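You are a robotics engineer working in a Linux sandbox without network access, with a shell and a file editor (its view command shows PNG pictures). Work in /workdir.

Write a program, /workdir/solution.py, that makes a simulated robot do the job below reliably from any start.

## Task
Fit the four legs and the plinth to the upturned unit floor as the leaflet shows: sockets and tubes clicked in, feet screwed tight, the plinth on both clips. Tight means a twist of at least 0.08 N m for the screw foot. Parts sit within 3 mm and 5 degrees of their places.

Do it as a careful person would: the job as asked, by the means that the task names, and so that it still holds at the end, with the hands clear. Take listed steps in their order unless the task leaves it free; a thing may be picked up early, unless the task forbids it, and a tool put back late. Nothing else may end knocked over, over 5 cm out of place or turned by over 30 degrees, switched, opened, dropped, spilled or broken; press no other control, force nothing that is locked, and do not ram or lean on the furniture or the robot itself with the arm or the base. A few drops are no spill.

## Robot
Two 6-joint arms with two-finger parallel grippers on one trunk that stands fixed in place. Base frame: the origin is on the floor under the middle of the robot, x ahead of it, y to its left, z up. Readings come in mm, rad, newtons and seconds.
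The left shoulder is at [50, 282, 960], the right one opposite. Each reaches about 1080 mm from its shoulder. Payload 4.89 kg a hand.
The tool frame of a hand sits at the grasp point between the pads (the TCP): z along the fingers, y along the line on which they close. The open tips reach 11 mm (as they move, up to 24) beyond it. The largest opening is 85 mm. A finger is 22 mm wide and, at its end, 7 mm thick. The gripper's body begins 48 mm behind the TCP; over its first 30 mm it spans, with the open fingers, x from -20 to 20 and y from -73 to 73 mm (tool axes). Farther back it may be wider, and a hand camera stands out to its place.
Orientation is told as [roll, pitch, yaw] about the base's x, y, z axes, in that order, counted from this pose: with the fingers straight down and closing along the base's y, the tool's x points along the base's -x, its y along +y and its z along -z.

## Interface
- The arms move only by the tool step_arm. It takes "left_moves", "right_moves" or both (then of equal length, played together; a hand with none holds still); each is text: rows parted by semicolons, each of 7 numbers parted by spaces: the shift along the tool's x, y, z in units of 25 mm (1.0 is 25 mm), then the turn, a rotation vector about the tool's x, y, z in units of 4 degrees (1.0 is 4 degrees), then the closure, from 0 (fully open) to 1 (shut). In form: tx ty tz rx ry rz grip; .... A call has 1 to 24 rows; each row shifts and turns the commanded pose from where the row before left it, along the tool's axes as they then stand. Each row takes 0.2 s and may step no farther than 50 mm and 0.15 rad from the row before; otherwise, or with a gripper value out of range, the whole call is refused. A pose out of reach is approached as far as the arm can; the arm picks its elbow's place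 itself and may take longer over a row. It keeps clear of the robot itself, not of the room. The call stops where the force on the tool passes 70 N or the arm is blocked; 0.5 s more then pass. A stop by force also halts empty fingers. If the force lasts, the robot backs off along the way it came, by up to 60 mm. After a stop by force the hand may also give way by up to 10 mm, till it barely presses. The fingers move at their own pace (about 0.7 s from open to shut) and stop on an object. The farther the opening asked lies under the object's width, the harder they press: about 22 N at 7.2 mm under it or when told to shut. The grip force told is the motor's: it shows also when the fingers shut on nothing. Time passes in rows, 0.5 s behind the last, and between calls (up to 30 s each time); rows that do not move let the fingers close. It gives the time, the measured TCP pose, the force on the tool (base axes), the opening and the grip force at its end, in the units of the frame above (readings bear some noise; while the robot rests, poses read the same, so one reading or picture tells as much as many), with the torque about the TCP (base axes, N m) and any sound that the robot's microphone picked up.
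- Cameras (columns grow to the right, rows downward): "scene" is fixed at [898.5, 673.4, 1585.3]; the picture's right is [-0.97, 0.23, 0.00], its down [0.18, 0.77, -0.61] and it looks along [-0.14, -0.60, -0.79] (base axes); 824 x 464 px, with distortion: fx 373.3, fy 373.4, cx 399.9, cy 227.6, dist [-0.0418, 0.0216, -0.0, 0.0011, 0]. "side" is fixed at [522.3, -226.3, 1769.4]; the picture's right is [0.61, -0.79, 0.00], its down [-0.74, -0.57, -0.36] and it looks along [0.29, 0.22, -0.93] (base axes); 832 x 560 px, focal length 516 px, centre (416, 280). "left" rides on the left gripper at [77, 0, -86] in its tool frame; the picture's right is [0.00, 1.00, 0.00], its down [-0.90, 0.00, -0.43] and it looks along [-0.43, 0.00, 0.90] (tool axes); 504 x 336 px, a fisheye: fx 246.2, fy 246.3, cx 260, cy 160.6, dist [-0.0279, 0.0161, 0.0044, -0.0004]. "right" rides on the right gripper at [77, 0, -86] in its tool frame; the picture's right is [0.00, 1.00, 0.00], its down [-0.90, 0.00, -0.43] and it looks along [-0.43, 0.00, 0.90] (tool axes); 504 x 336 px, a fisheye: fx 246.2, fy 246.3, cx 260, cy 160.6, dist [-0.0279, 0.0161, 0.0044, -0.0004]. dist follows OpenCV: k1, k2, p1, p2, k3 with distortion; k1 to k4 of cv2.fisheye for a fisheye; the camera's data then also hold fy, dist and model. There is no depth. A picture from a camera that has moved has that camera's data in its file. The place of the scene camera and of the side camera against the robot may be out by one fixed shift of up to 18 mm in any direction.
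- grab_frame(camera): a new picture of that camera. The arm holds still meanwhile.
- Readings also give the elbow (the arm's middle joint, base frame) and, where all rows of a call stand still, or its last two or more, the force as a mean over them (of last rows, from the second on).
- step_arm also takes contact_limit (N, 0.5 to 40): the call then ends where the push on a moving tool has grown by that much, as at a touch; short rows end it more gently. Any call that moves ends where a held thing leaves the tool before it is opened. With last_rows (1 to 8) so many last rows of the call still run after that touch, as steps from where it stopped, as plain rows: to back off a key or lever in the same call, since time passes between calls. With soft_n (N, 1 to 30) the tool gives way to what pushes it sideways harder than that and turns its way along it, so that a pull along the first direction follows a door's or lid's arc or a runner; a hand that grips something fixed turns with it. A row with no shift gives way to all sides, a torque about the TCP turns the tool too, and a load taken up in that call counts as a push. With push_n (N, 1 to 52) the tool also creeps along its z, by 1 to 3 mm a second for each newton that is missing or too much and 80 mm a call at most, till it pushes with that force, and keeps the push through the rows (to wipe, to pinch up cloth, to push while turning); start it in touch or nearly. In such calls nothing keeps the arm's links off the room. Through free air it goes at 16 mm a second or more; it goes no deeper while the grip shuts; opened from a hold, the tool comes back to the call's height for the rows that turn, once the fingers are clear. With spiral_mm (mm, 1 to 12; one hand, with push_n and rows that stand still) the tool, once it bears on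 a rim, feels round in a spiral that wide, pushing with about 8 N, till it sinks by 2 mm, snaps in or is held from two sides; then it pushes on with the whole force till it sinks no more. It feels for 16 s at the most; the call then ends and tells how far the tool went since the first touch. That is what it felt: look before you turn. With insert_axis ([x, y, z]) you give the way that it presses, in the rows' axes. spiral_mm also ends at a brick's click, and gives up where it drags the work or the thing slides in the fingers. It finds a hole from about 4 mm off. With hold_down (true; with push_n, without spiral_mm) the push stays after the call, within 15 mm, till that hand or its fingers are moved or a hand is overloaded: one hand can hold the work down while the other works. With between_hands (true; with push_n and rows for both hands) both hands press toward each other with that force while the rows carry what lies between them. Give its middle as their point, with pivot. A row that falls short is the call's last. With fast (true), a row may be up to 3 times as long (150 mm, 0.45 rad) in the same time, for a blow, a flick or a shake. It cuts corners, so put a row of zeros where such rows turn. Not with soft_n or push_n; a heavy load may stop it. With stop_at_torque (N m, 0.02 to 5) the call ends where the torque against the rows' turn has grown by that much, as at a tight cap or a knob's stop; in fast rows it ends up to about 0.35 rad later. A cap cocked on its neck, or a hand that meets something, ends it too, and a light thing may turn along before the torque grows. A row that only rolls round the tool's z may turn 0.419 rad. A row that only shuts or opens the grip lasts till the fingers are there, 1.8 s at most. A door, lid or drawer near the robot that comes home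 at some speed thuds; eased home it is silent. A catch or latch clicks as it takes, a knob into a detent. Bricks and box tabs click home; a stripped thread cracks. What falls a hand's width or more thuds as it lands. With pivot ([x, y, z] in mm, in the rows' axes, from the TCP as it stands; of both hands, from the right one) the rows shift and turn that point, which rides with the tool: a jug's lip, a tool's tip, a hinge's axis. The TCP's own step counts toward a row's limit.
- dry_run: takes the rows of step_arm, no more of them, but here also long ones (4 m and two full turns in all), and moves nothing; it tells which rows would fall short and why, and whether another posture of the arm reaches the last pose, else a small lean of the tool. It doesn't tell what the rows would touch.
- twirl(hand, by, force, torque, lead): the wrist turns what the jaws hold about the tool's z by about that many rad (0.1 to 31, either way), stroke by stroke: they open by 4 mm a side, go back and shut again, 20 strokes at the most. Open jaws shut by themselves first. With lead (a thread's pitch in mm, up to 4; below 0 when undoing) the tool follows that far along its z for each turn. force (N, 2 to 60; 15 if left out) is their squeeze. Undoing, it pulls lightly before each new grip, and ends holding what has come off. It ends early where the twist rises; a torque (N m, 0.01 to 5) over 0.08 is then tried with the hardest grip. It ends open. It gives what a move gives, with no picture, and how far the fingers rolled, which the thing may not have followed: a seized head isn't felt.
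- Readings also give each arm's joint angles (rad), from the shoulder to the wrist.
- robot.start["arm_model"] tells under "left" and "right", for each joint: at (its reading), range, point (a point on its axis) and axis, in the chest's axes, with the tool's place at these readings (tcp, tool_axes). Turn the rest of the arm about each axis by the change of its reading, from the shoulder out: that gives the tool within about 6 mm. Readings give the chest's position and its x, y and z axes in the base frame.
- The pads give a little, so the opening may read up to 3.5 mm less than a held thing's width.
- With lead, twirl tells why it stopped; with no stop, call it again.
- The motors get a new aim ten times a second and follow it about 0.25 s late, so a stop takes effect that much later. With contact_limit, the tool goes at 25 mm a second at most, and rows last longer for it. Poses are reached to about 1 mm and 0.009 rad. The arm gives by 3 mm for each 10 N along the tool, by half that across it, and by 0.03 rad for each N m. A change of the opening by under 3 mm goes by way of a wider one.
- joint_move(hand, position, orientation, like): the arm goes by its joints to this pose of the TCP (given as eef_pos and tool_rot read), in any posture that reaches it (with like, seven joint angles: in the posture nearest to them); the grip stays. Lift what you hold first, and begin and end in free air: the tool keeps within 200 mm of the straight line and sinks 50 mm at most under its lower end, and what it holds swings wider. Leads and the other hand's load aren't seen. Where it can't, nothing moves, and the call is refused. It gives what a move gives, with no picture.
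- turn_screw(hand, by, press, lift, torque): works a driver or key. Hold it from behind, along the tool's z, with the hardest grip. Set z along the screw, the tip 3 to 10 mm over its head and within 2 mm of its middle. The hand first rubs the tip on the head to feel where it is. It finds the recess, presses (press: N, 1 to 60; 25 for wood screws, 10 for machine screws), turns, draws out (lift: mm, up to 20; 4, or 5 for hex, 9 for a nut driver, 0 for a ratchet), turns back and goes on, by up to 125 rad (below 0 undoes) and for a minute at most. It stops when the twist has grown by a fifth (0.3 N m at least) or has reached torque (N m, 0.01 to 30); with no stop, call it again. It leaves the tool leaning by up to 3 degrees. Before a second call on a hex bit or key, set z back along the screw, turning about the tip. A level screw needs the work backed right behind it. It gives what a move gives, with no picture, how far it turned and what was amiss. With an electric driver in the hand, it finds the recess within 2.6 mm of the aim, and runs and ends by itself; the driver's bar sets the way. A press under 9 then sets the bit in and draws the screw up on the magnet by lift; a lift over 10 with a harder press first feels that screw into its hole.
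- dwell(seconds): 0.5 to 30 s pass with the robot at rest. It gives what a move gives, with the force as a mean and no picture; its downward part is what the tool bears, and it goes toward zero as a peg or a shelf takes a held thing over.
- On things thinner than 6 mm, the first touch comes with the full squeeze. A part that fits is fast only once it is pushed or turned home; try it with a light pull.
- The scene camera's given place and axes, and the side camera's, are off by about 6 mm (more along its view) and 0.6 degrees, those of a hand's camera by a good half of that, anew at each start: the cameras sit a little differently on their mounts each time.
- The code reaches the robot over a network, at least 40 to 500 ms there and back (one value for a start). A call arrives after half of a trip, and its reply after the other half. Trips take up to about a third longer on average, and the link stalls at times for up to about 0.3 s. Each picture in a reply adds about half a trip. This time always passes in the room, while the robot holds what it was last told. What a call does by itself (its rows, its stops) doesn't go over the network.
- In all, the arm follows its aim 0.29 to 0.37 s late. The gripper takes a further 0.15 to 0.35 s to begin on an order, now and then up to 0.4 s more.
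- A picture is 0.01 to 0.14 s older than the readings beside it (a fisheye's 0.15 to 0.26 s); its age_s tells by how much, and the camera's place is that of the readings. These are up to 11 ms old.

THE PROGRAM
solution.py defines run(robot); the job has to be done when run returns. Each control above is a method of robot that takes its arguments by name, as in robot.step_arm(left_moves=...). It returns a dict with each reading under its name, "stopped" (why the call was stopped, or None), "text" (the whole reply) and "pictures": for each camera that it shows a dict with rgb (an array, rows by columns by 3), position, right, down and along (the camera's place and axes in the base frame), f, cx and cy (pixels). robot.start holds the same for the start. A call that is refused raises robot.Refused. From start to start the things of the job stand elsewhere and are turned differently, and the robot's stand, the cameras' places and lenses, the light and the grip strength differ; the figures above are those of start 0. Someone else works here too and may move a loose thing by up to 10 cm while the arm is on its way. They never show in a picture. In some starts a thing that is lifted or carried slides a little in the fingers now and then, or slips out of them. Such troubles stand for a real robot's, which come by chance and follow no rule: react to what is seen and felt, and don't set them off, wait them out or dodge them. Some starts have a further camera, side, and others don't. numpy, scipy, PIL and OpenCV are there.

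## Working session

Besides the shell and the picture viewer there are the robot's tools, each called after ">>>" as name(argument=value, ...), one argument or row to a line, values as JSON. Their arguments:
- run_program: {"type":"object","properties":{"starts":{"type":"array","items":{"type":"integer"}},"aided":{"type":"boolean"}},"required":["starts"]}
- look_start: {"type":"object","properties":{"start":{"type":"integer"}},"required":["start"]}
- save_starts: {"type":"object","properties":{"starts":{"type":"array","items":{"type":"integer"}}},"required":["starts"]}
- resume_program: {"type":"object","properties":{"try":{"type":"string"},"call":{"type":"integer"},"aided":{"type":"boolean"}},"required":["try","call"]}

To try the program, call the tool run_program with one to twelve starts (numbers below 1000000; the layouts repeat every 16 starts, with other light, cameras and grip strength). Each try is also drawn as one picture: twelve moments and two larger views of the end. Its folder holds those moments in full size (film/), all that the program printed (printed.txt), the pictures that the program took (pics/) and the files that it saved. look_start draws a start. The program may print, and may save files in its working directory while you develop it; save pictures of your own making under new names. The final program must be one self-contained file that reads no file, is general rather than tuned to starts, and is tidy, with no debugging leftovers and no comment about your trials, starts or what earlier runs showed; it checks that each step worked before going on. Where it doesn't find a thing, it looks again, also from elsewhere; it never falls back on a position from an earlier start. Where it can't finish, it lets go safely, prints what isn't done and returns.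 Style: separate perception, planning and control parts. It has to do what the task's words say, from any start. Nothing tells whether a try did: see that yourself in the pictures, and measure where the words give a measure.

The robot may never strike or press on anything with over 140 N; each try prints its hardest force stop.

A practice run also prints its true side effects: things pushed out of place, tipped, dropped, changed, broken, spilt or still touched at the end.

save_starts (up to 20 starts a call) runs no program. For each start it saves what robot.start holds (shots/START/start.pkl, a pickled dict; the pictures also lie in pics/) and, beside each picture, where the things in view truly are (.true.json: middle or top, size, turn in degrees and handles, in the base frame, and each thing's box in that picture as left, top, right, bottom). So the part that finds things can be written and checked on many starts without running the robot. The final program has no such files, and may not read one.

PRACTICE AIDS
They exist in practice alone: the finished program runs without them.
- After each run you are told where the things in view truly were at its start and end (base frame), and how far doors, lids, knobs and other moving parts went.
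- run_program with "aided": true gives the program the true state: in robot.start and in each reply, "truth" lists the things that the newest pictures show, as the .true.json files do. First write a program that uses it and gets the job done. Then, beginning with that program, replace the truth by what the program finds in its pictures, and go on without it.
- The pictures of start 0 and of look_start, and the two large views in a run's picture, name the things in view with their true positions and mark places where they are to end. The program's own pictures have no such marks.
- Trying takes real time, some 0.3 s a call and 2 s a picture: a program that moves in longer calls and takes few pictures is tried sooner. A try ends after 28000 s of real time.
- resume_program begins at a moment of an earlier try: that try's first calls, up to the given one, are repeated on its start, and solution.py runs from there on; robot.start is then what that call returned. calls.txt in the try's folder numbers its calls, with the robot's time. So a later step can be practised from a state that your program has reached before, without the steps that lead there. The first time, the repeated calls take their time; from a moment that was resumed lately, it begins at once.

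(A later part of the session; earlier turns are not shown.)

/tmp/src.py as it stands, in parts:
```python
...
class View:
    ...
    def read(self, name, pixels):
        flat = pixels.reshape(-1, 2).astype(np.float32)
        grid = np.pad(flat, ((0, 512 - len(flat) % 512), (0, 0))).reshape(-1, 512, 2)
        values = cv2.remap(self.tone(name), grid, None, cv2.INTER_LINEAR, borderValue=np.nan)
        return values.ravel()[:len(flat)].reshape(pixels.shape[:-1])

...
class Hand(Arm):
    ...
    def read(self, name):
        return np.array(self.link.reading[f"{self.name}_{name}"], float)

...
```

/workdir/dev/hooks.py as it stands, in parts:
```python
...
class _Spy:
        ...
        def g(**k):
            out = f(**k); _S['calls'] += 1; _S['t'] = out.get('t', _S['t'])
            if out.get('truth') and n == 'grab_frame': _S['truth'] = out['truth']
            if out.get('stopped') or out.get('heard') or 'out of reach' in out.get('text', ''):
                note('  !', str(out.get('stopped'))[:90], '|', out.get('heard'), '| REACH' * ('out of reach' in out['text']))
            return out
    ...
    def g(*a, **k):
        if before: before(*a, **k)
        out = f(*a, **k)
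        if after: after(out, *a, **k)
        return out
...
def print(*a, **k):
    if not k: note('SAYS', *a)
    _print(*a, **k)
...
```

>>> run_program(
  starts=[0,1,2,3,5,6,8,11,12,13,14,15],
  aided=true,
)

```text
start 0: the program crashed; ended at 60 s after 37 calls; force stops 0; side effects: none; picture: runs/014_start0/film.png
truly, at the start (base frame, mm): unit floor panel middle [835.0, 85.0, 731.0], turned -97.0 degrees; plinth clip middle [927.0, -158.0, 735.0], turned -134.0 degrees; plinth clip middle [919.0, -269.0, 735.0], turned 164.0 degrees; sage plinth middle [810.0, -351.0, 796.0], turned -180.0 degrees; leg socket middle [745.0, 458.0, 741.0], turned 5.0 degrees; leg socket middle [893.0, 445.0, 741.0], turned -141.0 degrees; leg socket middle [634.0, 196.0, 741.0], turned 84.0 degrees; leg socket middle [785.0, 305.0, 747.0], turned -90.0 degrees; leg tube middle [916.0, 292.0, 782.0], turned 166.0 degrees; leg tube middle [914.0, 364.0, 782.0], turned 7.0 degrees; leg tube middle [618.0, 313.0, 782.0], turned 9.0 degrees; leg tube middle [979.0, 444.0, 782.0], turned -141.0 degrees; screw foot middle [665.0, -151.0, 741.0], turned 100.0 degrees; screw foot middle [679.0, -273.0, 741.0], turned -56.0 degrees; screw foot middle [753.0, -150.0, 741.0], turned -27.0 degrees; screw foot middle [799.0, -270.0, 741.0], turned 62.0 degrees
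truly, at the end (base frame, mm): unit floor panel middle [835.0, 85.0, 731.0], turned -97.0 degrees; plinth clip middle [927.0, -158.0, 735.0], turned -134.0 degrees; plinth clip middle [919.0, -269.0, 735.0], turned 164.0 degrees; sage plinth middle [810.0, -351.0, 796.0], turned -180.0 degrees; leg socket middle [745.0, 458.0, 741.0], turned 5.0 degrees; leg socket middle [893.0, 445.0, 741.0], turned -141.0 degrees; leg socket middle [634.0, 196.0, 741.0], turned 84.0 degrees; leg socket middle [785.0, 305.0, 747.0], turned -90.0 degrees; leg tube middle [916.0, 292.0, 782.0], turned 166.0 degrees; leg tube middle [914.0, 364.0, 782.0], turned 7.0 degrees; leg tube middle [618.0, 313.0, 782.0], turned 9.0 degrees; leg tube middle [979.0, 444.0, 782.0], turned -141.0 degrees; screw foot middle [665.0, -151.0, 741.0], turned 100.0 degrees; screw foot middle [679.0, -273.0, 741.0], turned -56.0 degrees; screw foot middle [753.0, -150.0, 741.0], turned -27.0 degrees; screw foot middle [799.0, -270.0, 741.0], turned 62.0 degrees
Traceback (most recent call last):
  File "solution.py", line 2333, in run
    try: _run(_Spy(robot))
         ~~~~^^^^^^^^^^^^^
  File "solution.py", line 2225, in run
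    fitter.assemble()
    ~~~~~~~~~~~~~~~^^
  File "solution.py", line 2212, in assemble
    if not self.attempt(self.do, shape, action):
           ~~~~~~~~~~~~^^^^^^^^^^^^^^^^^^^^^^^^
  File "solution.py", line 2199, in attempt
    action(*arguments)
    ~~~~~~^^^^^^^^^^^^
  File "solution.py", line 2274, in g
    out = f(*a, **k)
  File "solution.py", line 2164, in do
    action()
    ~~~~~~^^
  File "solution.py", line 2274, in g
    out = f(*a, **k)
  File "solution.py", line 1760, in survey
    self.add_parts(views, BENCH, fallen=False)
    ~~~~~~~~~~~~~~^^^^^^^^^^^^^^^^^^^^^^^^^^^^
  File "solution.py", line 1772, in add_parts
    for part in find_parts(shapes, views, self.world, window, fallen) if shapes else ():
                ~~~~~~~~~~^^^^^^^^^^^^^^^^^^^^^^^^^^^^^^^^^^^^^^^^^^^
  File "solution.py", line 952, in find_parts
    guesses, found = propose(shapes, views, world, window, screens, fallen), []
                     ~~~~~~~^^^^^^^^^^^^^^^^^^^^^^^^^^^^^^^^^^^^^^^^^^^^^^^
  File "solution.py", line 890, in propose
    seeds &= inside(world.table_outline, points[:, :, 0]) > -40
             ^^^^^^
UnboundLocalError: cannot access local variable 'inside' where it is not associated with a value

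start 1: the program crashed; ended at 64 s after 38 calls; force stops 0; side effects: none; picture: runs/014_start1/film.png
truly, at the start (base frame, mm): unit floor panel middle [710.0, 0.0, 731.0], turned -90.0 degrees; plinth clip middle [787.0, -220.0, 735.0], turned 97.0 degrees; plinth clip middle [824.0, -318.0, 735.0], turned -77.0 degrees; sage plinth middle [710.0, -401.0, 796.0], turned -180.0 degrees; leg socket middle [575.0, 467.0, 741.0], turned 62.0 degrees; leg socket middle [588.0, 191.0, 742.0], turned -80.0 degrees; leg socket middle [685.0, 345.0, 747.0], turned -90.0 degrees; leg socket middle [595.0, 345.0, 747.0], turned 103.0 degrees; leg tube middle [910.0, 163.0, 782.0], turned 146.0 degrees; leg tube middle [883.0, 286.0, 782.0], turned -169.0 degrees; leg tube middle [797.0, 406.0, 782.0], turned -43.0 degrees; leg tube middle [947.0, 350.0, 782.0], turned 115.0 degrees; screw foot middle [572.0, -221.0, 741.0], turned 37.0 degrees; screw foot middle [584.0, -316.0, 741.0], turned -138.0 degrees; screw foot middle [701.0, -217.0, 741.0], turned -114.0 degrees; screw foot middle [673.0, -311.0, 741.0], turned -104.0 degrees
truly, at the end (base frame, mm): unit floor panel middle [710.0, 0.0, 731.0], turned -90.0 degrees; plinth clip middle [787.0, -220.0, 735.0], turned 97.0 degrees; plinth clip middle [824.0, -318.0, 735.0], turned -77.0 degrees; sage plinth middle [710.0, -401.0, 796.0], turned -180.0 degrees; leg socket middle [575.0, 467.0, 741.0], turned 62.0 degrees; leg socket middle [588.0, 191.0, 742.0], turned -80.0 degrees; leg socket middle [685.0, 345.0, 747.0], turned -90.0 degrees; leg socket middle [595.0, 345.0, 747.0], turned 103.0 degrees; leg tube middle [910.0, 163.0, 782.0], turned 146.0 degrees; leg tube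 middle [883.0, 286.0, 782.0], turned -169.0 degrees; leg tube middle [797.0, 406.0, 782.0], turned -43.0 degrees; leg tube middle [947.0, 350.0, 782.0], turned 115.0 degrees; screw foot middle [572.0, -221.0, 741.0], turned 37.0 degrees; screw foot middle [584.0, -316.0, 741.0], turned -138.0 degrees; screw foot middle [701.0, -217.0, 741.0], turned -114.0 degrees; screw foot middle [673.0, -311.0, 741.0], turned -104.0 degrees
Traceback (most recent call last):
  File "solution.py", line 2333, in run
    try: _run(_Spy(robot))
         ~~~~^^^^^^^^^^^^^
  File "solution.py", line 2225, in run
    fitter.assemble()
    ~~~~~~~~~~~~~~~^^
  File "solution.py", line 2212, in assemble
    if not self.attempt(self.do, shape, action):
           ~~~~~~~~~~~~^^^^^^^^^^^^^^^^^^^^^^^^
  File "solution.py", line 2199, in attempt
    action(*arguments)
    ~~~~~~^^^^^^^^^^^^
  File "solution.py", line 2274, in g
    out = f(*a, **k)
  File "solution.py", line 2164, in do
    action()
    ~~~~~~^^
  File "solution.py", line 2274, in g
    out = f(*a, **k)
  File "solution.py", line 1760, in survey
    self.add_parts(views, BENCH, fallen=False)
    ~~~~~~~~~~~~~~^^^^^^^^^^^^^^^^^^^^^^^^^^^^
  File "solution.py", line 1772, in add_parts
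    for part in find_parts(shapes, views, self.world, window, fallen) if shapes else ():
                ~~~~~~~~~~^^^^^^^^^^^^^^^^^^^^^^^^^^^^^^^^^^^^^^^^^^^
  File "solution.py", line 952, in find_parts
    guesses, found = propose(shapes, views, world, window, screens, fallen), []
                     ~~~~~~~^^^^^^^^^^^^^^^^^^^^^^^^^^^^^^^^^^^^^^^^^^^^^^^
  File "solution.py", line 890, in propose
    seeds &= inside(world.table_outline, points[:, :, 0]) > -40
             ^^^^^^
UnboundLocalError: cannot access local variable 'inside' where it is not associated with a value

start 2: the program crashed; ended at 77 s after 37 calls; force stops 0; side effects: none; picture: runs/014_start2/film.png
truly, at the start (base frame, mm): unit floor panel middle [823.0, 24.0, 731.0], turned -90.0 degrees; plinth clip middle [859.0, -189.0, 735.0], turned 107.0 degrees; plinth clip middle [958.0, -287.0, 735.0], turned 92.0 degrees; sage plinth middle [810.0, -351.0, 796.0], turned -180.0 degrees; leg socket middle [692.0, 463.0, 741.0], turned 105.0 degrees; leg socket middle [634.0, 323.0, 741.0], turned 45.0 degrees; leg socket middle [784.0, 453.0, 742.0], turned 1.0 degrees; leg socket middle [840.0, 249.0, 741.0], turned 93.0 degrees; leg tube middle [1101.0, 232.0, 782.0], turned -128.0 degrees; leg tube middle [629.0, 182.0, 782.0], turned -91.0 degrees; leg tube middle [971.0, 370.0, 782.0], turned 150.0 degrees; leg tube middle [1084.0, 420.0, 782.0], turned 137.0 degrees; screw foot middle [630.0, 32.0, 741.0], turned 4.0 degrees; screw foot middle [692.0, -275.0, 741.0], turned -53.0 degrees; screw foot middle [718.0, -184.0, 741.0], turned 69.0 degrees; screw foot middle [792.0, -290.0, 741.0], turned -86.0 degrees
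truly, at the end (base frame, mm): unit floor panel middle [823.0, 24.0, 731.0], turned -90.0 degrees; plinth clip middle [859.0, -189.0, 735.0], turned 107.0 degrees; plinth clip middle [958.0, -287.0, 735.0], turned 92.0 degrees; sage plinth middle [810.0, -351.0, 796.0], turned -180.0 degrees; leg socket middle [692.0, 463.0, 741.0], turned 105.0 degrees; leg socket middle [634.0, 323.0, 741.0], turned 45.0 degrees; leg socket middle [784.0, 453.0, 742.0], turned 1.0 degrees; leg socket middle [840.0, 249.0, 741.0], turned 93.0 degrees; leg tube middle [1101.0, 232.0, 782.0], turned -128.0 degrees; leg tube middle [629.0, 182.0, 782.0], turned -91.0 degrees; leg tube middle [971.0, 370.0, 782.0], turned 150.0 degrees; leg tube middle [1084.0, 420.0, 782.0], turned 137.0 degrees; screw foot middle [630.0, 32.0, 741.0], turned 4.0 degrees; screw foot middle [692.0, -275.0, 741.0], turned -53.0 degrees; screw foot middle [718.0, -184.0, 741.0], turned 69.0 degrees; screw foot middle [792.0, -290.0, 741.0], turned -86.0 degrees
Traceback (most recent call last):
  File "solution.py", line 2333, in run
    try: _run(_Spy(robot))
         ~~~~^^^^^^^^^^^^^
  File "solution.py", line 2225, in run
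    fitter.assemble()
    ~~~~~~~~~~~~~~~^^
  File "solution.py", line 2212, in assemble
    if not self.attempt(self.do, shape, action):
           ~~~~~~~~~~~~^^^^^^^^^^^^^^^^^^^^^^^^
  File "solution.py", line 2199, in attempt
    action(*arguments)
    ~~~~~~^^^^^^^^^^^^
  File "solution.py", line 2274, in g
    out = f(*a, **k)
  File "solution.py", line 2164, in do
    action()
    ~~~~~~^^
  File "solution.py", line 2274, in g
    out = f(*a, **k)
  File "solution.py", line 1760, in survey
    self.add_parts(views, BENCH, fallen=False)
    ~~~~~~~~~~~~~~^^^^^^^^^^^^^^^^^^^^^^^^^^^^
  File "solution.py", line 1772, in add_parts
    for part in find_parts(shapes, views, self.world, window, fallen) if shapes else ():
                ~~~~~~~~~~^^^^^^^^^^^^^^^^^^^^^^^^^^^^^^^^^^^^^^^^^^^
  File "solution.py", line 952, in find_parts
    guesses, found = propose(shapes, views, world, window, screens, fallen), []
                     ~~~~~~~^^^^^^^^^^^^^^^^^^^^^^^^^^^^^^^^^^^^^^^^^^^^^^^
  File "solution.py", line 890, in propose
    seeds &= inside(world.table_outline, points[:, :, 0]) > -40
             ^^^^^^
UnboundLocalError: cannot access local variable 'inside' where it is not associated with a value

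start 3: the program crashed; ended at 66 s after 38 calls; force stops 0; side effects: none; picture: runs/014_start3/film.png
truly, at the start (base frame, mm): unit floor panel middle [714.0, -29.0, 731.0], turned -88.0 degrees; plinth clip middle [822.0, -276.0, 735.0], turned 68.0 degrees; plinth clip middle [780.0, -387.0, 735.0], turned -106.0 degrees; sage plinth middle [710.0, -451.0, 796.0], turned -180.0 degrees; leg socket middle [593.0, 367.0, 741.0], turned -108.0 degrees; leg socket middle [595.0, 205.0, 747.0], turned -90.0 degrees; leg socket middle [689.0, 374.0, 741.0], turned -154.0 degrees; leg socket middle [739.0, 252.0, 741.0], turned -98.0 degrees; leg tube middle [945.0, 113.0, 782.0], turned -155.0 degrees; leg tube middle [767.0, 322.0, 782.0], turned 5.0 degrees; leg tube middle [821.0, 195.0, 782.0], turned -46.0 degrees; leg tube middle [931.0, 355.0, 782.0], turned -171.0 degrees; screw foot middle [681.0, -290.0, 741.0], turned -114.0 degrees; screw foot middle [575.0, -293.0, 741.0], turned -13.0 degrees; screw foot middle [527.0, -212.0, 741.0], turned -83.0 degrees; screw foot middle [691.0, -382.0, 741.0], turned -74.0 degrees
truly, at the end (base frame, mm): unit floor panel middle [714.0, -29.0, 731.0], turned -88.0 degrees; plinth clip middle [822.0, -276.0, 735.0], turned 68.0 degrees; plinth clip middle [780.0, -387.0, 735.0], turned -106.0 degrees; sage plinth middle [710.0, -451.0, 796.0], turned -180.0 degrees; leg socket middle [593.0, 367.0, 741.0], turned -108.0 degrees; leg socket middle [595.0, 205.0, 747.0], turned -90.0 degrees; leg socket middle [689.0, 374.0, 741.0], turned -154.0 degrees; leg socket middle [739.0, 252.0, 741.0], turned -98.0 degrees; leg tube middle [945.0, 113.0, 782.0], turned -155.0 degrees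; leg tube middle [767.0, 322.0, 782.0], turned 5.0 degrees; leg tube middle [821.0, 195.0, 782.0], turned -46.0 degrees; leg tube middle [931.0, 355.0, 782.0], turned -171.0 degrees; screw foot middle [681.0, -290.0, 741.0], turned -114.0 degrees; screw foot middle [575.0, -293.0, 741.0], turned -13.0 degrees; screw foot middle [527.0, -212.0, 741.0], turned -83.0 degrees; screw foot middle [691.0, -382.0, 741.0], turned -74.0 degrees
Traceback (most recent call last):
  File "solution.py", line 2333, in run
    try: _run(_Spy(robot))
         ~~~~^^^^^^^^^^^^^
  File "solution.py", line 2225, in run
    fitter.assemble()
    ~~~~~~~~~~~~~~~^^
  File "solution.py", line 2212, in assemble
    if not self.attempt(self.do, shape, action):
           ~~~~~~~~~~~~^^^^^^^^^^^^^^^^^^^^^^^^
  File "solution.py", line 2199, in attempt
    action(*arguments)
    ~~~~~~^^^^^^^^^^^^
  File "solution.py", line 2274, in g
    out = f(*a, **k)
  File "solution.py", line 2164, in do
    action()
    ~~~~~~^^
  File "solution.py", line 2274, in g
    out = f(*a, **k)
  File "solution.py", line 1760, in survey
    self.add_parts(views, BENCH, fallen=False)
    ~~~~~~~~~~~~~~^^^^^^^^^^^^^^^^^^^^^^^^^^^^
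  File "solution.py", line 1772, in add_parts
    for part in find_parts(shapes, views, self.world, window, fallen) if shapes else ():
                ~~~~~~~~~~^^^^^^^^^^^^^^^^^^^^^^^^^^^^^^^^^^^^^^^^^^^
  File "solution.py", line 952, in find_parts
    guesses, found = propose(shapes, views, world, window, screens, fallen), []
                     ~~~~~~~^^^^^^^^^^^^^^^^^^^^^^^^^^^^^^^^^^^^^^^^^^^^^^^
  File "solution.py", line 890, in propose
    seeds &= inside(world.table_outline, points[:, :, 0]) > -40
             ^^^^^^
UnboundLocalError: cannot access local variable 'inside' where it is not associated with a value

start 5: the program crashed; ended at 65 s after 38 calls; force stops 0; side effects: none; picture: runs/014_start5/film.png
truly, at the start (base frame, mm): unit floor panel middle [760.0, 0.0, 731.0], turned -90.0 degrees; plinth clip middle [605.0, -315.0, 735.0], turned -167.0 degrees; plinth clip middle [904.0, -338.0, 735.0], turned -91.0 degrees; sage plinth middle [760.0, -401.0, 796.0], turned -180.0 degrees; leg socket middle [996.0, 174.0, 741.0], turned 87.0 degrees; leg socket middle [725.0, 406.0, 741.0], turned -122.0 degrees; leg socket middle [986.0, 346.0, 741.0], turned -176.0 degrees; leg socket middle [899.0, 301.0, 741.0], turned -95.0 degrees; leg tube middle [572.0, 210.0, 782.0], turned 113.0 degrees; leg tube middle [830.0, 214.0, 782.0], turned 19.0 degrees; leg tube middle [1044.0, 428.0, 782.0], turned -91.0 degrees; leg tube middle [838.0, 403.0, 782.0], turned 81.0 degrees; screw foot middle [602.0, -201.0, 741.0], turned -100.0 degrees; screw foot middle [720.0, -296.0, 741.0], turned 155.0 degrees; screw foot middle [705.0, -204.0, 741.0], turned 174.0 degrees; screw foot middle [872.0, -254.0, 741.0], turned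 -127.0 degrees
truly, at the end (base frame, mm): unit floor panel middle [760.0, 0.0, 731.0], turned -90.0 degrees; plinth clip middle [605.0, -315.0, 735.0], turned -167.0 degrees; plinth clip middle [904.0, -338.0, 735.0], turned -91.0 degrees; sage plinth middle [760.0, -401.0, 796.0], turned -180.0 degrees; leg socket middle [996.0, 174.0, 741.0], turned 87.0 degrees; leg socket middle [725.0, 406.0, 741.0], turned -122.0 degrees; leg socket middle [986.0, 346.0, 741.0], turned -176.0 degrees; leg socket middle [899.0, 301.0, 741.0], turned -95.0 degrees; leg tube middle [572.0, 210.0, 782.0], turned 113.0 degrees; leg tube middle [830.0, 214.0, 782.0], turned 19.0 degrees; leg tube middle [1044.0, 428.0, 782.0], turned -91.0 degrees; leg tube middle [838.0, 403.0, 782.0], turned 81.0 degrees; screw foot middle [602.0, -201.0, 741.0], turned -100.0 degrees; screw foot middle [720.0, -296.0, 741.0], turned 155.0 degrees; screw foot middle [705.0, -204.0, 741.0], turned 174.0 degrees; screw foot middle [872.0, -254.0, 741.0], turned -127.0 degrees
Traceback (most recent call last):
  File "solution.py", line 2333, in run
    try: _run(_Spy(robot))
         ~~~~^^^^^^^^^^^^^
  File "solution.py", line 2225, in run
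    fitter.assemble()
    ~~~~~~~~~~~~~~~^^
  File "solution.py", line 2212, in assemble
    if not self.attempt(self.do, shape, action):
           ~~~~~~~~~~~~^^^^^^^^^^^^^^^^^^^^^^^^
  File "solution.py", line 2199, in attempt
    action(*arguments)
    ~~~~~~^^^^^^^^^^^^
  File "solution.py", line 2274, in g
    out = f(*a, **k)
  File "solution.py", line 2164, in do
    action()
    ~~~~~~^^
  File "solution.py", line 2274, in g
    out = f(*a, **k)
  File "solution.py", line 1760, in survey
    self.add_parts(views, BENCH, fallen=False)
    ~~~~~~~~~~~~~~^^^^^^^^^^^^^^^^^^^^^^^^^^^^
  File "solution.py", line 1772, in add_parts
    for part in find_parts(shapes, views, self.world, window, fallen) if shapes else ():
                ~~~~~~~~~~^^^^^^^^^^^^^^^^^^^^^^^^^^^^^^^^^^^^^^^^^^^
  File "solution.py", line 952, in find_parts
    guesses, found = propose(shapes, views, world, window, screens, fallen), []
                     ~~~~~~~^^^^^^^^^^^^^^^^^^^^^^^^^^^^^^^^^^^^^^^^^^^^^^^
  File "solution.py", line 890, in propose
    seeds &= inside(world.table_outline, points[:, :, 0]) > -40
             ^^^^^^
UnboundLocalError: cannot access local variable 'inside' where it is not associated with a value

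start 6: the program crashed; ended at 68 s after 37 calls; force stops 0; side effects: none; picture: runs/014_start6/film.png
truly, at the start (base frame, mm): unit floor panel middle [810.0, 0.0, 731.0], turned -90.0 degrees; plinth clip middle [927.0, -207.0, 735.0], turned -118.0 degrees; plinth clip middle [917.0, -335.0, 735.0], turned 87.0 degrees; sage plinth middle [810.0, -401.0, 796.0], turned -180.0 degrees; leg socket middle [625.0, 358.0, 741.0], turned -21.0 degrees; leg socket middle [695.0, 255.0, 747.0], turned -90.0 degrees; leg socket middle [910.0, 297.0, 741.0], turned 141.0 degrees; leg socket middle [919.0, 406.0, 741.0], turned -28.0 degrees; leg tube middle [619.0, 191.0, 782.0], turned -12.0 degrees; leg tube middle [722.0, 429.0, 782.0], turned -104.0 degrees; leg tube middle [771.0, 190.0, 782.0], turned 60.0 degrees; leg tube middle [996.0, 320.0, 782.0], turned 95.0 degrees; screw foot middle [705.0, -215.0, 741.0], turned -90.0 degrees; screw foot middle [646.0, -318.0, 741.0], turned -117.0 degrees; screw foot middle [821.0, -236.0, 741.0], turned -154.0 degrees; screw foot middle [769.0, -322.0, 741.0], turned 98.0 degrees
truly, at the end (base frame, mm): unit floor panel middle [810.0, 0.0, 731.0], turned -90.0 degrees; plinth clip middle [927.0, -207.0, 735.0], turned -118.0 degrees; plinth clip middle [917.0, -335.0, 735.0], turned 87.0 degrees; sage plinth middle [810.0, -401.0, 796.0], turned -180.0 degrees; leg socket middle [625.0, 358.0, 741.0], turned -21.0 degrees; leg socket middle [695.0, 255.0, 747.0], turned -90.0 degrees; leg socket middle [910.0, 297.0, 741.0], turned 141.0 degrees; leg socket middle [919.0, 406.0, 741.0], turned -28.0 degrees; leg tube middle [619.0, 191.0, 782.0], turned -12.0 degrees; leg tube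 middle [722.0, 429.0, 782.0], turned -104.0 degrees; leg tube middle [771.0, 190.0, 782.0], turned 60.0 degrees; leg tube middle [996.0, 320.0, 782.0], turned 95.0 degrees; screw foot middle [705.0, -215.0, 741.0], turned -90.0 degrees; screw foot middle [646.0, -318.0, 741.0], turned -117.0 degrees; screw foot middle [821.0, -236.0, 741.0], turned -154.0 degrees; screw foot middle [769.0, -322.0, 741.0], turned 98.0 degrees
Traceback (most recent call last):
  File "solution.py", line 2333, in run
    try: _run(_Spy(robot))
         ~~~~^^^^^^^^^^^^^
  File "solution.py", line 2225, in run
    fitter.assemble()
    ~~~~~~~~~~~~~~~^^
  File "solution.py", line 2212, in assemble
    if not self.attempt(self.do, shape, action):
           ~~~~~~~~~~~~^^^^^^^^^^^^^^^^^^^^^^^^
  File "solution.py", line 2199, in attempt
    action(*arguments)
    ~~~~~~^^^^^^^^^^^^
  File "solution.py", line 2274, in g
    out = f(*a, **k)
  File "solution.py", line 2164, in do
    action()
    ~~~~~~^^
  File "solution.py", line 2274, in g
    out = f(*a, **k)
  File "solution.py", line 1760, in survey
    self.add_parts(views, BENCH, fallen=False)
    ~~~~~~~~~~~~~~^^^^^^^^^^^^^^^^^^^^^^^^^^^^
  File "solution.py", line 1772, in add_parts
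    for part in find_parts(shapes, views, self.world, window, fallen) if shapes else ():
                ~~~~~~~~~~^^^^^^^^^^^^^^^^^^^^^^^^^^^^^^^^^^^^^^^^^^^
  File "solution.py", line 952, in find_parts
    guesses, found = propose(shapes, views, world, window, screens, fallen), []
                     ~~~~~~~^^^^^^^^^^^^^^^^^^^^^^^^^^^^^^^^^^^^^^^^^^^^^^^
  File "solution.py", line 890, in propose
    seeds &= inside(world.table_outline, points[:, :, 0]) > -40
             ^^^^^^
UnboundLocalError: cannot access local variable 'inside' where it is not associated with a value

start 8: the program crashed; ended at 63 s after 37 calls; force stops 0; side effects: none; picture: runs/014_start8/film.png
truly, at the start (base frame, mm): unit floor panel middle [818.0, -28.0, 731.0], turned -84.0 degrees; plinth clip middle [911.0, -281.0, 735.0], turned -129.0 degrees; plinth clip middle [927.0, -365.0, 735.0], turned -82.0 degrees; sage plinth middle [810.0, -451.0, 796.0], turned -180.0 degrees; leg socket middle [655.0, 363.0, 741.0], turned -78.0 degrees; leg socket middle [695.0, 205.0, 747.0], turned -90.0 degrees; leg socket middle [785.0, 390.0, 741.0], turned 117.0 degrees; leg socket middle [1031.0, 164.0, 741.0], turned -149.0 degrees; leg tube middle [613.0, -11.0, 782.0], turned -102.0 degrees; leg tube middle [868.0, 179.0, 782.0], turned 23.0 degrees; leg tube middle [887.0, 310.0, 782.0], turned 171.0 degrees; leg tube middle [1085.0, 256.0, 782.0], turned -70.0 degrees; screw foot middle [799.0, -263.0, 741.0], turned 92.0 degrees; screw foot middle [719.0, -317.0, 741.0], turned 12.0 degrees; screw foot middle [616.0, -253.0, 741.0], turned -118.0 degrees; screw foot middle [820.0, -343.0, 741.0], turned -99.0 degrees
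truly, at the end (base frame, mm): unit floor panel middle [818.0, -28.0, 731.0], turned -84.0 degrees; plinth clip middle [911.0, -281.0, 735.0], turned -129.0 degrees; plinth clip middle [927.0, -365.0, 735.0], turned -82.0 degrees; sage plinth middle [810.0, -451.0, 796.0], turned -180.0 degrees; leg socket middle [655.0, 363.0, 741.0], turned -78.0 degrees; leg socket middle [695.0, 205.0, 747.0], turned -90.0 degrees; leg socket middle [785.0, 390.0, 741.0], turned 117.0 degrees; leg socket middle [1031.0, 164.0, 741.0], turned -149.0 degrees; leg tube middle [613.0, -11.0, 782.0], turned -102.0 degrees; leg tube middle [868.0, 179.0, 782.0], turned 23.0 degrees; leg tube middle [887.0, 310.0, 782.0], turned 171.0 degrees; leg tube middle [1085.0, 256.0, 782.0], turned -70.0 degrees; screw foot middle [799.0, -263.0, 741.0], turned 92.0 degrees; screw foot middle [719.0, -317.0, 741.0], turned 12.0 degrees; screw foot middle [616.0, -253.0, 741.0], turned -118.0 degrees; screw foot middle [820.0, -343.0, 741.0], turned -99.0 degrees
Traceback (most recent call last):
  File "solution.py", line 2333, in run
    try: _run(_Spy(robot))
         ~~~~^^^^^^^^^^^^^
  File "solution.py", line 2225, in run
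    fitter.assemble()
    ~~~~~~~~~~~~~~~^^
  File "solution.py", line 2212, in assemble
    if not self.attempt(self.do, shape, action):
           ~~~~~~~~~~~~^^^^^^^^^^^^^^^^^^^^^^^^
  File "solution.py", line 2199, in attempt
    action(*arguments)
    ~~~~~~^^^^^^^^^^^^
  File "solution.py", line 2274, in g
    out = f(*a, **k)
  File "solution.py", line 2164, in do
    action()
    ~~~~~~^^
  File "solution.py", line 2274, in g
    out = f(*a, **k)
  File "solution.py", line 1760, in survey
    self.add_parts(views, BENCH, fallen=False)
    ~~~~~~~~~~~~~~^^^^^^^^^^^^^^^^^^^^^^^^^^^^
  File "solution.py", line 1772, in add_parts
    for part in find_parts(shapes, views, self.world, window, fallen) if shapes else ():
                ~~~~~~~~~~^^^^^^^^^^^^^^^^^^^^^^^^^^^^^^^^^^^^^^^^^^^
  File "solution.py", line 952, in find_parts
    guesses, found = propose(shapes, views, world, window, screens, fallen), []
                     ~~~~~~~^^^^^^^^^^^^^^^^^^^^^^^^^^^^^^^^^^^^^^^^^^^^^^^
  File "solution.py", line 890, in propose
    seeds &= inside(world.table_outline, points[:, :, 0]) > -40
             ^^^^^^
UnboundLocalError: cannot access local variable 'inside' where it is not associated with a value

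start 11: the program crashed; ended at 69 s after 37 calls; force stops 0; side effects: none; picture: runs/014_start11/film.png
truly, at the start (base frame, mm): unit floor panel middle [779.0, -14.0, 731.0], turned -90.0 degrees; plinth clip middle [877.0, -225.0, 735.0], turned 89.0 degrees; plinth clip middle [798.0, -337.0, 735.0], turned 179.0 degrees; sage plinth middle [810.0, -401.0, 796.0], turned -180.0 degrees; leg socket middle [789.0, 197.0, 741.0], turned 103.0 degrees; leg socket middle [693.0, 199.0, 741.0], turned 168.0 degrees; leg socket middle [909.0, 441.0, 741.0], turned -131.0 degrees; leg socket middle [855.0, 326.0, 741.0], turned -89.0 degrees; leg tube middle [980.0, 43.0, 784.0], turned -5.0 degrees; leg tube middle [883.0, 188.0, 782.0], turned -179.0 degrees; leg tube middle [992.0, 147.0, 782.0], turned 49.0 degrees; leg tube middle [949.0, 217.0, 782.0], turned -89.0 degrees; screw foot middle [690.0, -209.0, 741.0], turned -90.0 degrees; screw foot middle [668.0, -310.0, 741.0], turned 37.0 degrees; screw foot middle [938.0, -341.0, 741.0], turned -83.0 degrees; screw foot middle [801.0, -259.0, 741.0], turned -175.0 degrees
truly, at the end (base frame, mm): unit floor panel middle [779.0, -14.0, 731.0], turned -90.0 degrees; plinth clip middle [877.0, -225.0, 735.0], turned 89.0 degrees; plinth clip middle [798.0, -337.0, 735.0], turned 179.0 degrees; sage plinth middle [810.0, -401.0, 796.0], turned -180.0 degrees; leg socket middle [789.0, 197.0, 741.0], turned 103.0 degrees; leg socket middle [693.0, 199.0, 741.0], turned 168.0 degrees; leg socket middle [909.0, 441.0, 741.0], turned -131.0 degrees; leg socket middle [855.0, 326.0, 741.0], turned -89.0 degrees; leg tube middle [980.0, 43.0, 784.0], turned -5.0 degrees; leg tube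 middle [883.0, 188.0, 782.0], turned -179.0 degrees; leg tube middle [992.0, 147.0, 782.0], turned 49.0 degrees; leg tube middle [949.0, 217.0, 782.0], turned -89.0 degrees; screw foot middle [690.0, -209.0, 741.0], turned -90.0 degrees; screw foot middle [668.0, -310.0, 741.0], turned 37.0 degrees; screw foot middle [938.0, -341.0, 741.0], turned -83.0 degrees; screw foot middle [801.0, -259.0, 741.0], turned -175.0 degrees
Traceback (most recent call last):
  File "solution.py", line 2333, in run
    try: _run(_Spy(robot))
         ~~~~^^^^^^^^^^^^^
  File "solution.py", line 2225, in run
    fitter.assemble()
    ~~~~~~~~~~~~~~~^^
  File "solution.py", line 2212, in assemble
    if not self.attempt(self.do, shape, action):
           ~~~~~~~~~~~~^^^^^^^^^^^^^^^^^^^^^^^^
  File "solution.py", line 2199, in attempt
    action(*arguments)
    ~~~~~~^^^^^^^^^^^^
  File "solution.py", line 2274, in g
    out = f(*a, **k)
  File "solution.py", line 2164, in do
    action()
    ~~~~~~^^
  File "solution.py", line 2274, in g
    out = f(*a, **k)
  File "solution.py", line 1760, in survey
    self.add_parts(views, BENCH, fallen=False)
    ~~~~~~~~~~~~~~^^^^^^^^^^^^^^^^^^^^^^^^^^^^
  File "solution.py", line 1772, in add_parts
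    for part in find_parts(shapes, views, self.world, window, fallen) if shapes else ():
                ~~~~~~~~~~^^^^^^^^^^^^^^^^^^^^^^^^^^^^^^^^^^^^^^^^^^^
  File "solution.py", line 952, in find_parts
    guesses, found = propose(shapes, views, world, window, screens, fallen), []
                     ~~~~~~~^^^^^^^^^^^^^^^^^^^^^^^^^^^^^^^^^^^^^^^^^^^^^^^
  File "solution.py", line 890, in propose
    seeds &= inside(world.table_outline, points[:, :, 0]) > -40
             ^^^^^^
UnboundLocalError: cannot access local variable 'inside' where it is not associated with a value

start 12: the program crashed; ended at 64 s after 37 calls; force stops 0; side effects: none; picture: runs/014_start12/film.png
truly, at the start (base frame, mm): unit floor panel middle [810.0, 0.0, 731.0], turned -90.0 degrees; plinth clip middle [880.0, -206.0, 735.0], turned -84.0 degrees; plinth clip middle [614.0, -134.0, 735.0], turned 13.0 degrees; sage plinth middle [810.0, -401.0, 796.0], turned -180.0 degrees; leg socket middle [884.0, 343.0, 741.0], turned -122.0 degrees; leg socket middle [818.0, 440.0, 741.0], turned 144.0 degrees; leg socket middle [897.0, 251.0, 741.0], turned 104.0 degrees; leg socket middle [785.0, 255.0, 747.0], turned -90.0 degrees; leg tube middle [1000.0, 167.0, 782.0], turned -34.0 degrees; leg tube middle [671.0, 421.0, 782.0], turned 127.0 degrees; leg tube middle [995.0, 41.0, 782.0], turned 39.0 degrees; leg tube middle [918.0, 427.0, 782.0], turned -19.0 degrees; screw foot middle [727.0, -235.0, 741.0], turned 118.0 degrees; screw foot middle [627.0, -263.0, 741.0], turned 82.0 degrees; screw foot middle [753.0, -340.0, 741.0], turned 172.0 degrees; screw foot middle [884.0, -297.0, 741.0], turned -19.0 degrees
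truly, at the end (base frame, mm): unit floor panel middle [810.0, 0.0, 731.0], turned -90.0 degrees; plinth clip middle [880.0, -206.0, 735.0], turned -84.0 degrees; plinth clip middle [614.0, -134.0, 735.0], turned 13.0 degrees; sage plinth middle [810.0, -401.0, 796.0], turned -180.0 degrees; leg socket middle [884.0, 343.0, 741.0], turned -122.0 degrees; leg socket middle [818.0, 440.0, 741.0], turned 144.0 degrees; leg socket middle [897.0, 251.0, 741.0], turned 104.0 degrees; leg socket middle [785.0, 255.0, 747.0], turned -90.0 degrees; leg tube middle [1000.0, 167.0, 782.0], turned -34.0 degrees; leg tube middle [671.0, 421.0, 782.0], turned 127.0 degrees; leg tube middle [995.0, 41.0, 782.0], turned 39.0 degrees; leg tube middle [918.0, 427.0, 782.0], turned -19.0 degrees; screw foot middle [727.0, -235.0, 741.0], turned 118.0 degrees; screw foot middle [627.0, -263.0, 741.0], turned 82.0 degrees; screw foot middle [753.0, -340.0, 741.0], turned 172.0 degrees; screw foot middle [884.0, -297.0, 741.0], turned -19.0 degrees
Traceback (most recent call last):
  File "solution.py", line 2333, in run
    try: _run(_Spy(robot))
         ~~~~^^^^^^^^^^^^^
  File "solution.py", line 2225, in run
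    fitter.assemble()
    ~~~~~~~~~~~~~~~^^
  File "solution.py", line 2212, in assemble
    if not self.attempt(self.do, shape, action):
           ~~~~~~~~~~~~^^^^^^^^^^^^^^^^^^^^^^^^
  File "solution.py", line 2199, in attempt
    action(*arguments)
    ~~~~~~^^^^^^^^^^^^
  File "solution.py", line 2274, in g
    out = f(*a, **k)
  File "solution.py", line 2164, in do
    action()
    ~~~~~~^^
  File "solution.py", line 2274, in g
    out = f(*a, **k)
  File "solution.py", line 1760, in survey
    self.add_parts(views, BENCH, fallen=False)
    ~~~~~~~~~~~~~~^^^^^^^^^^^^^^^^^^^^^^^^^^^^
  File "solution.py", line 1772, in add_parts
    for part in find_parts(shapes, views, self.world, window, fallen) if shapes else ():
                ~~~~~~~~~~^^^^^^^^^^^^^^^^^^^^^^^^^^^^^^^^^^^^^^^^^^^
  File "solution.py", line 952, in find_parts
    guesses, found = propose(shapes, views, world, window, screens, fallen), []
                     ~~~~~~~^^^^^^^^^^^^^^^^^^^^^^^^^^^^^^^^^^^^^^^^^^^^^^^
  File "solution.py", line 890, in propose
    seeds &= inside(world.table_outline, points[:, :, 0]) > -40
             ^^^^^^
UnboundLocalError: cannot access local variable 'inside' where it is not associated with a value

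start 13: the program crashed; ended at 71 s after 38 calls; force stops 0; side effects: none; picture: runs/014_start13/film.png
truly, at the start (base frame, mm): unit floor panel middle [760.0, 100.0, 731.0], turned -90.0 degrees; plinth clip middle [887.0, -146.0, 735.0], turned 45.0 degrees; plinth clip middle [849.0, -238.0, 735.0], turned -160.0 degrees; sage plinth middle [760.0, -301.0, 796.0], turned -180.0 degrees; leg socket middle [618.0, 518.0, 741.0], turned -52.0 degrees; leg socket middle [645.0, 355.0, 747.0], turned -90.0 degrees; leg socket middle [975.0, 357.0, 741.0], turned 145.0 degrees; leg socket middle [725.0, 518.0, 741.0], turned -75.0 degrees; leg tube middle [585.0, 179.0, 783.0], turned 103.0 degrees; leg tube middle [830.0, 346.0, 782.0], turned 175.0 degrees; leg tube middle [793.0, 442.0, 782.0], turned 162.0 degrees; leg tube middle [893.0, 458.0, 782.0], turned -170.0 degrees; screw foot middle [636.0, -118.0, 741.0], turned -34.0 degrees; screw foot middle [666.0, -220.0, 741.0], turned -73.0 degrees; screw foot middle [788.0, -110.0, 741.0], turned -99.0 degrees; screw foot middle [750.0, -214.0, 741.0], turned -86.0 degrees
truly, at the end (base frame, mm): unit floor panel middle [760.0, 100.0, 731.0], turned -90.0 degrees; plinth clip middle [887.0, -146.0, 735.0], turned 45.0 degrees; plinth clip middle [849.0, -238.0, 735.0], turned -160.0 degrees; sage plinth middle [760.0, -301.0, 796.0], turned -180.0 degrees; leg socket middle [618.0, 518.0, 741.0], turned -52.0 degrees; leg socket middle [645.0, 355.0, 747.0], turned -90.0 degrees; leg socket middle [975.0, 357.0, 741.0], turned 145.0 degrees; leg socket middle [725.0, 518.0, 741.0], turned -75.0 degrees; leg tube middle [585.0, 179.0, 783.0], turned 103.0 degrees; leg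 tube middle [830.0, 346.0, 782.0], turned 175.0 degrees; leg tube middle [793.0, 442.0, 782.0], turned 162.0 degrees; leg tube middle [893.0, 458.0, 782.0], turned -170.0 degrees; screw foot middle [636.0, -118.0, 741.0], turned -34.0 degrees; screw foot middle [666.0, -220.0, 741.0], turned -73.0 degrees; screw foot middle [788.0, -110.0, 741.0], turned -99.0 degrees; screw foot middle [750.0, -214.0, 741.0], turned -86.0 degrees
Traceback (most recent call last):
  File "solution.py", line 2333, in run
    try: _run(_Spy(robot))
         ~~~~^^^^^^^^^^^^^
  File "solution.py", line 2225, in run
    fitter.assemble()
    ~~~~~~~~~~~~~~~^^
  File "solution.py", line 2212, in assemble
    if not self.attempt(self.do, shape, action):
           ~~~~~~~~~~~~^^^^^^^^^^^^^^^^^^^^^^^^
  File "solution.py", line 2199, in attempt
    action(*arguments)
    ~~~~~~^^^^^^^^^^^^
  File "solution.py", line 2274, in g
    out = f(*a, **k)
  File "solution.py", line 2164, in do
    action()
    ~~~~~~^^
  File "solution.py", line 2274, in g
    out = f(*a, **k)
  File "solution.py", line 1760, in survey
    self.add_parts(views, BENCH, fallen=False)
    ~~~~~~~~~~~~~~^^^^^^^^^^^^^^^^^^^^^^^^^^^^
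  File "solution.py", line 1772, in add_parts
    for part in find_parts(shapes, views, self.world, window, fallen) if shapes else ():
                ~~~~~~~~~~^^^^^^^^^^^^^^^^^^^^^^^^^^^^^^^^^^^^^^^^^^^
  File "solution.py", line 952, in find_parts
    guesses, found = propose(shapes, views, world, window, screens, fallen), []
                     ~~~~~~~^^^^^^^^^^^^^^^^^^^^^^^^^^^^^^^^^^^^^^^^^^^^^^^
  File "solution.py", line 890, in propose
    seeds &= inside(world.table_outline, points[:, :, 0]) > -40
             ^^^^^^
UnboundLocalError: cannot access local variable 'inside' where it is not associated with a value

start 14: the program crashed; ended at 64 s after 37 calls; force stops 0; side effects: none; picture: runs/014_start14/film.png
truly, at the start (base frame, mm): unit floor panel middle [725.0, 17.0, 731.0], turned -178.0 degrees; plinth clip middle [804.0, -202.0, 735.0], turned 8.0 degrees; plinth clip middle [827.0, -313.0, 735.0], turned 171.0 degrees; sage plinth middle [760.0, -401.0, 796.0], turned -180.0 degrees; leg socket middle [645.0, 345.0, 747.0], turned -90.0 degrees; leg socket middle [572.0, 225.0, 741.0], turned 112.0 degrees; leg socket middle [721.0, 411.0, 741.0], turned -171.0 degrees; leg socket middle [1084.0, 181.0, 741.0], turned 27.0 degrees; leg tube middle [809.0, 303.0, 782.0], turned 106.0 degrees; leg tube middle [974.0, 73.0, 782.0], turned 5.0 degrees; leg tube middle [966.0, 154.0, 782.0], turned -18.0 degrees; leg tube middle [816.0, 395.0, 782.0], turned -178.0 degrees; screw foot middle [605.0, -204.0, 741.0], turned 23.0 degrees; screw foot middle [629.0, -330.0, 741.0], turned 60.0 degrees; screw foot middle [725.0, -215.0, 741.0], turned -82.0 degrees; screw foot middle [731.0, -330.0, 741.0], turned -61.0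 degrees
truly, at the end (base frame, mm): unit floor panel middle [725.0, 17.0, 731.0], turned -178.0 degrees; plinth clip middle [804.0, -202.0, 735.0], turned 8.0 degrees; plinth clip middle [827.0, -313.0, 735.0], turned 171.0 degrees; sage plinth middle [760.0, -401.0, 796.0], turned -180.0 degrees; leg socket middle [645.0, 345.0, 747.0], turned -90.0 degrees; leg socket middle [572.0, 225.0, 741.0], turned 112.0 degrees; leg socket middle [721.0, 411.0, 741.0], turned -171.0 degrees; leg socket middle [1084.0, 181.0, 741.0], turned 27.0 degrees; leg tube middle [809.0, 303.0, 782.0], turned 106.0 degrees; leg tube middle [974.0, 73.0, 782.0], turned 5.0 degrees; leg tube middle [966.0, 154.0, 782.0], turned -18.0 degrees; leg tube middle [816.0, 395.0, 782.0], turned -178.0 degrees; screw foot middle [605.0, -204.0, 741.0], turned 23.0 degrees; screw foot middle [629.0, -330.0, 741.0], turned 60.0 degrees; screw foot middle [725.0, -215.0, 741.0], turned -82.0 degrees; screw foot middle [731.0, -330.0, 741.0], turned -61.0 degrees
Traceback (most recent call last):
  File "solution.py", line 2333, in run
    try: _run(_Spy(robot))
         ~~~~^^^^^^^^^^^^^
  File "solution.py", line 2225, in run
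    fitter.assemble()
    ~~~~~~~~~~~~~~~^^
  File "solution.py", line 2212, in assemble
    if not self.attempt(self.do, shape, action):
           ~~~~~~~~~~~~^^^^^^^^^^^^^^^^^^^^^^^^
  File "solution.py", line 2199, in attempt
    action(*arguments)
    ~~~~~~^^^^^^^^^^^^
  File "solution.py", line 2274, in g
    out = f(*a, **k)
  File "solution.py", line 2164, in do
    action()
    ~~~~~~^^
  File "solution.py", line 2274, in g
    out = f(*a, **k)
  File "solution.py", line 1760, in survey
    self.add_parts(views, BENCH, fallen=False)
    ~~~~~~~~~~~~~~^^^^^^^^^^^^^^^^^^^^^^^^^^^^
  File "solution.py", line 1772, in add_parts
    for part in find_parts(shapes, views, self.world, window, fallen) if shapes else ():
                ~~~~~~~~~~^^^^^^^^^^^^^^^^^^^^^^^^^^^^^^^^^^^^^^^^^^^
  File "solution.py", line 952, in find_parts
    guesses, found = propose(shapes, views, world, window, screens, fallen), []
                     ~~~~~~~^^^^^^^^^^^^^^^^^^^^^^^^^^^^^^^^^^^^^^^^^^^^^^^
  File "solution.py", line 890, in propose
    seeds &= inside(world.table_outline, points[:, :, 0]) > -40
             ^^^^^^
UnboundLocalError: cannot access local variable 'inside' where it is not associated with a value

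start 15: the program crashed; ended at 72 s after 38 calls; force stops 0; side effects: none; picture: runs/014_start15/film.png
truly, at the start (base frame, mm): unit floor panel middle [760.0, 0.0, 731.0], turned -90.0 degrees; plinth clip middle [826.0, -225.0, 735.0], turned 37.0 degrees; plinth clip middle [581.0, -339.0, 735.0], turned -6.0 degrees; sage plinth middle [760.0, -401.0, 796.0], turned -180.0 degrees; leg socket middle [583.0, 290.0, 741.0], turned 75.0 degrees; leg socket middle [647.0, 439.0, 741.0], turned -38.0 degrees; leg socket middle [796.0, 292.0, 741.0], turned -73.0 degrees; leg socket middle [995.0, 249.0, 741.0], turned -83.0 degrees; leg tube middle [973.0, 119.0, 782.0], turned -55.0 degrees; leg tube middle [909.0, 196.0, 782.0], turned 112.0 degrees; leg tube middle [971.0, 54.0, 782.0], turned 15.0 degrees; leg tube middle [901.0, 396.0, 782.0], turned -63.0 degrees; screw foot middle [616.0, -209.0, 741.0], turned 172.0 degrees; screw foot middle [657.0, -306.0, 741.0], turned -88.0 degrees; screw foot middle [723.0, -212.0, 741.0], turned 155.0 degrees; screw foot middle [804.0, -329.0, 741.0], turned -119.0 degrees
truly, at the end (base frame, mm): unit floor panel middle [760.0, 0.0, 731.0], turned -90.0 degrees; plinth clip middle [826.0, -225.0, 735.0], turned 37.0 degrees; plinth clip middle [581.0, -339.0, 735.0], turned -6.0 degrees; sage plinth middle [760.0, -401.0, 796.0], turned -180.0 degrees; leg socket middle [583.0, 290.0, 741.0], turned 75.0 degrees; leg socket middle [647.0, 439.0, 741.0], turned -38.0 degrees; leg socket middle [796.0, 292.0, 741.0], turned -73.0 degrees; leg socket middle [995.0, 249.0, 741.0], turned -83.0 degrees; leg tube middle [973.0, 119.0, 782.0], turned -55.0 degrees; leg tube middle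 [909.0, 196.0, 782.0], turned 112.0 degrees; leg tube middle [971.0, 54.0, 782.0], turned 15.0 degrees; leg tube middle [901.0, 396.0, 782.0], turned -63.0 degrees; screw foot middle [616.0, -209.0, 741.0], turned 172.0 degrees; screw foot middle [657.0, -306.0, 741.0], turned -88.0 degrees; screw foot middle [723.0, -212.0, 741.0], turned 155.0 degrees; screw foot middle [804.0, -329.0, 741.0], turned -119.0 degrees
Traceback (most recent call last):
  File "solution.py", line 2333, in run
    try: _run(_Spy(robot))
         ~~~~^^^^^^^^^^^^^
  File "solution.py", line 2225, in run
    fitter.assemble()
    ~~~~~~~~~~~~~~~^^
  File "solution.py", line 2212, in assemble
    if not self.attempt(self.do, shape, action):
           ~~~~~~~~~~~~^^^^^^^^^^^^^^^^^^^^^^^^
  File "solution.py", line 2199, in attempt
    action(*arguments)
    ~~~~~~^^^^^^^^^^^^
  File "solution.py", line 2274, in g
    out = f(*a, **k)
  File "solution.py", line 2164, in do
    action()
    ~~~~~~^^
  File "solution.py", line 2274, in g
    out = f(*a, **k)
  File "solution.py", line 1760, in survey
    self.add_parts(views, BENCH, fallen=False)
    ~~~~~~~~~~~~~~^^^^^^^^^^^^^^^^^^^^^^^^^^^^
  File "solution.py", line 1772, in add_parts
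    for part in find_parts(shapes, views, self.world, window, fallen) if shapes else ():
                ~~~~~~~~~~^^^^^^^^^^^^^^^^^^^^^^^^^^^^^^^^^^^^^^^^^^^
  File "solution.py", line 952, in find_parts
    guesses, found = propose(shapes, views, world, window, screens, fallen), []
                     ~~~~~~~^^^^^^^^^^^^^^^^^^^^^^^^^^^^^^^^^^^^^^^^^^^^^^^
  File "solution.py", line 890, in propose
    seeds &= inside(world.table_outline, points[:, :, 0]) > -40
             ^^^^^^
UnboundLocalError: cannot access local variable 'inside' where it is not associated with a value
```

```bash
cd /workdir; cat > dev/shadow.py <<'E'
import ast,glob,builtins
src=''.join(open(f).read() for f in sorted(glob.glob('/workdir/dev/src/*.py'))); t=ast.parse(src)
top=set()
for n in t.body:
    if isinstance(n,(ast.FunctionDef,ast.ClassDef)): top.add(n.name)
    elif isinstance(n,(ast.Import,ast.ImportFrom)): top|={(a.asname or a.name) for a in n.names}
    else: top|={x.id for x in ast.walk(n) if isinstance(x,ast.Name) and isinstance(x.ctx,ast.Store)}
used={x.id for x in ast.walk(t) if isinstance(x,ast.Name) and isinstance(x.ctx,ast.Load)}
attrs={x.attr for x in ast.walk(t) if isinstance(x,ast.Attribute) and isinstance(x.ctx,ast.Load)}
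print('unused',top-used-{'run'},[f.name for c in t.body if isinstance(c,ast.ClassDef) for f in c.body if isinstance(f,ast.FunctionDef) and f.name not in attrs and f.name[:2]!='__'])
for f in [g for n in t.body for g in ([n] if isinstance(n,ast.FunctionDef) else n.body if isinstance(n,ast.ClassDef) else []) if isinstance(g,ast.FunctionDef)]:
    loc={x.id for x in ast.walk(f) if isinstance(x,ast.Name) and isinstance(x.ctx,ast.Store)}|{a.arg for a in ast.walk(f) if isinstance(a,ast.arg)}|{g.name for g in ast.walk(f) if isinstance(g,ast.FunctionDef) and g is not f}
    if loc&top: print('shadow',f.name,loc&top)
    und={x.id for x in ast.walk(f) if isinstance(x,ast.Name)}-loc-top-set(dir(builtins))
    if und: print('undefined',f.name,und)
print('long lines',[i+1 for i,l in enumerate(src.split('\n')) if len(l)>125])
E
python dev/shadow.py
```

```text
unused set() []
shadow entry {'through'}
shadow inside {'outline'}
shadow seat {'leg', 'shape'}
shadow fit {'leg', 'shape'}
shadow finished {'leg', 'shape'}
shadow stock {'shape'}
shadow seated {'leg', 'shape'}
shadow leg {'leg'}
shadow move_panel {'motion'}
shadow outline {'shape', 'line'}
shadow edge_tone {'shape'}
shadow fit {'shape'}
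shadow resting_poses {'shape'}
shadow propose {'around', 'raised', 'shape', 'inside'}
shadow find_on_leg {'leg', 'shape'}
shadow held {'tool_pose'}
shadow pinch {'shape'}
shadow rate_mounts {'leg', 'shape'}
shadow spin_cost {'shape'}
shadow plan_fitting {'leg', 'shape'}
shadow plan_mount {'leg'}
shadow plan_strokes {'leg'}
shadow dragged {'leg'}
shadow plan_drag {'leg'}
undefined play {'refusal'}
shadow close_on {'shape'}
shadow missing {'shape'}
shadow add_parts {'shape'}
shadow check_panel {'leg'}
shadow check_leg {'leg', 'shape'}
shadow bring {'leg'}
shadow mount {'leg', 'shape'}
shadow fit_part {'leg', 'shape'}
shadow draw_panel_near {'leg'}
shadow tighten {'leg'}
shadow clip_angle {'leg'}
shadow face_clip {'leg'}
shadow open_steps {'leg', 'shape'}
shadow do {'shape'}
shadow recover {'shape'}
undefined attempt {'trouble'}
shadow assemble {'shape'}
long lines [786, 1814]
```

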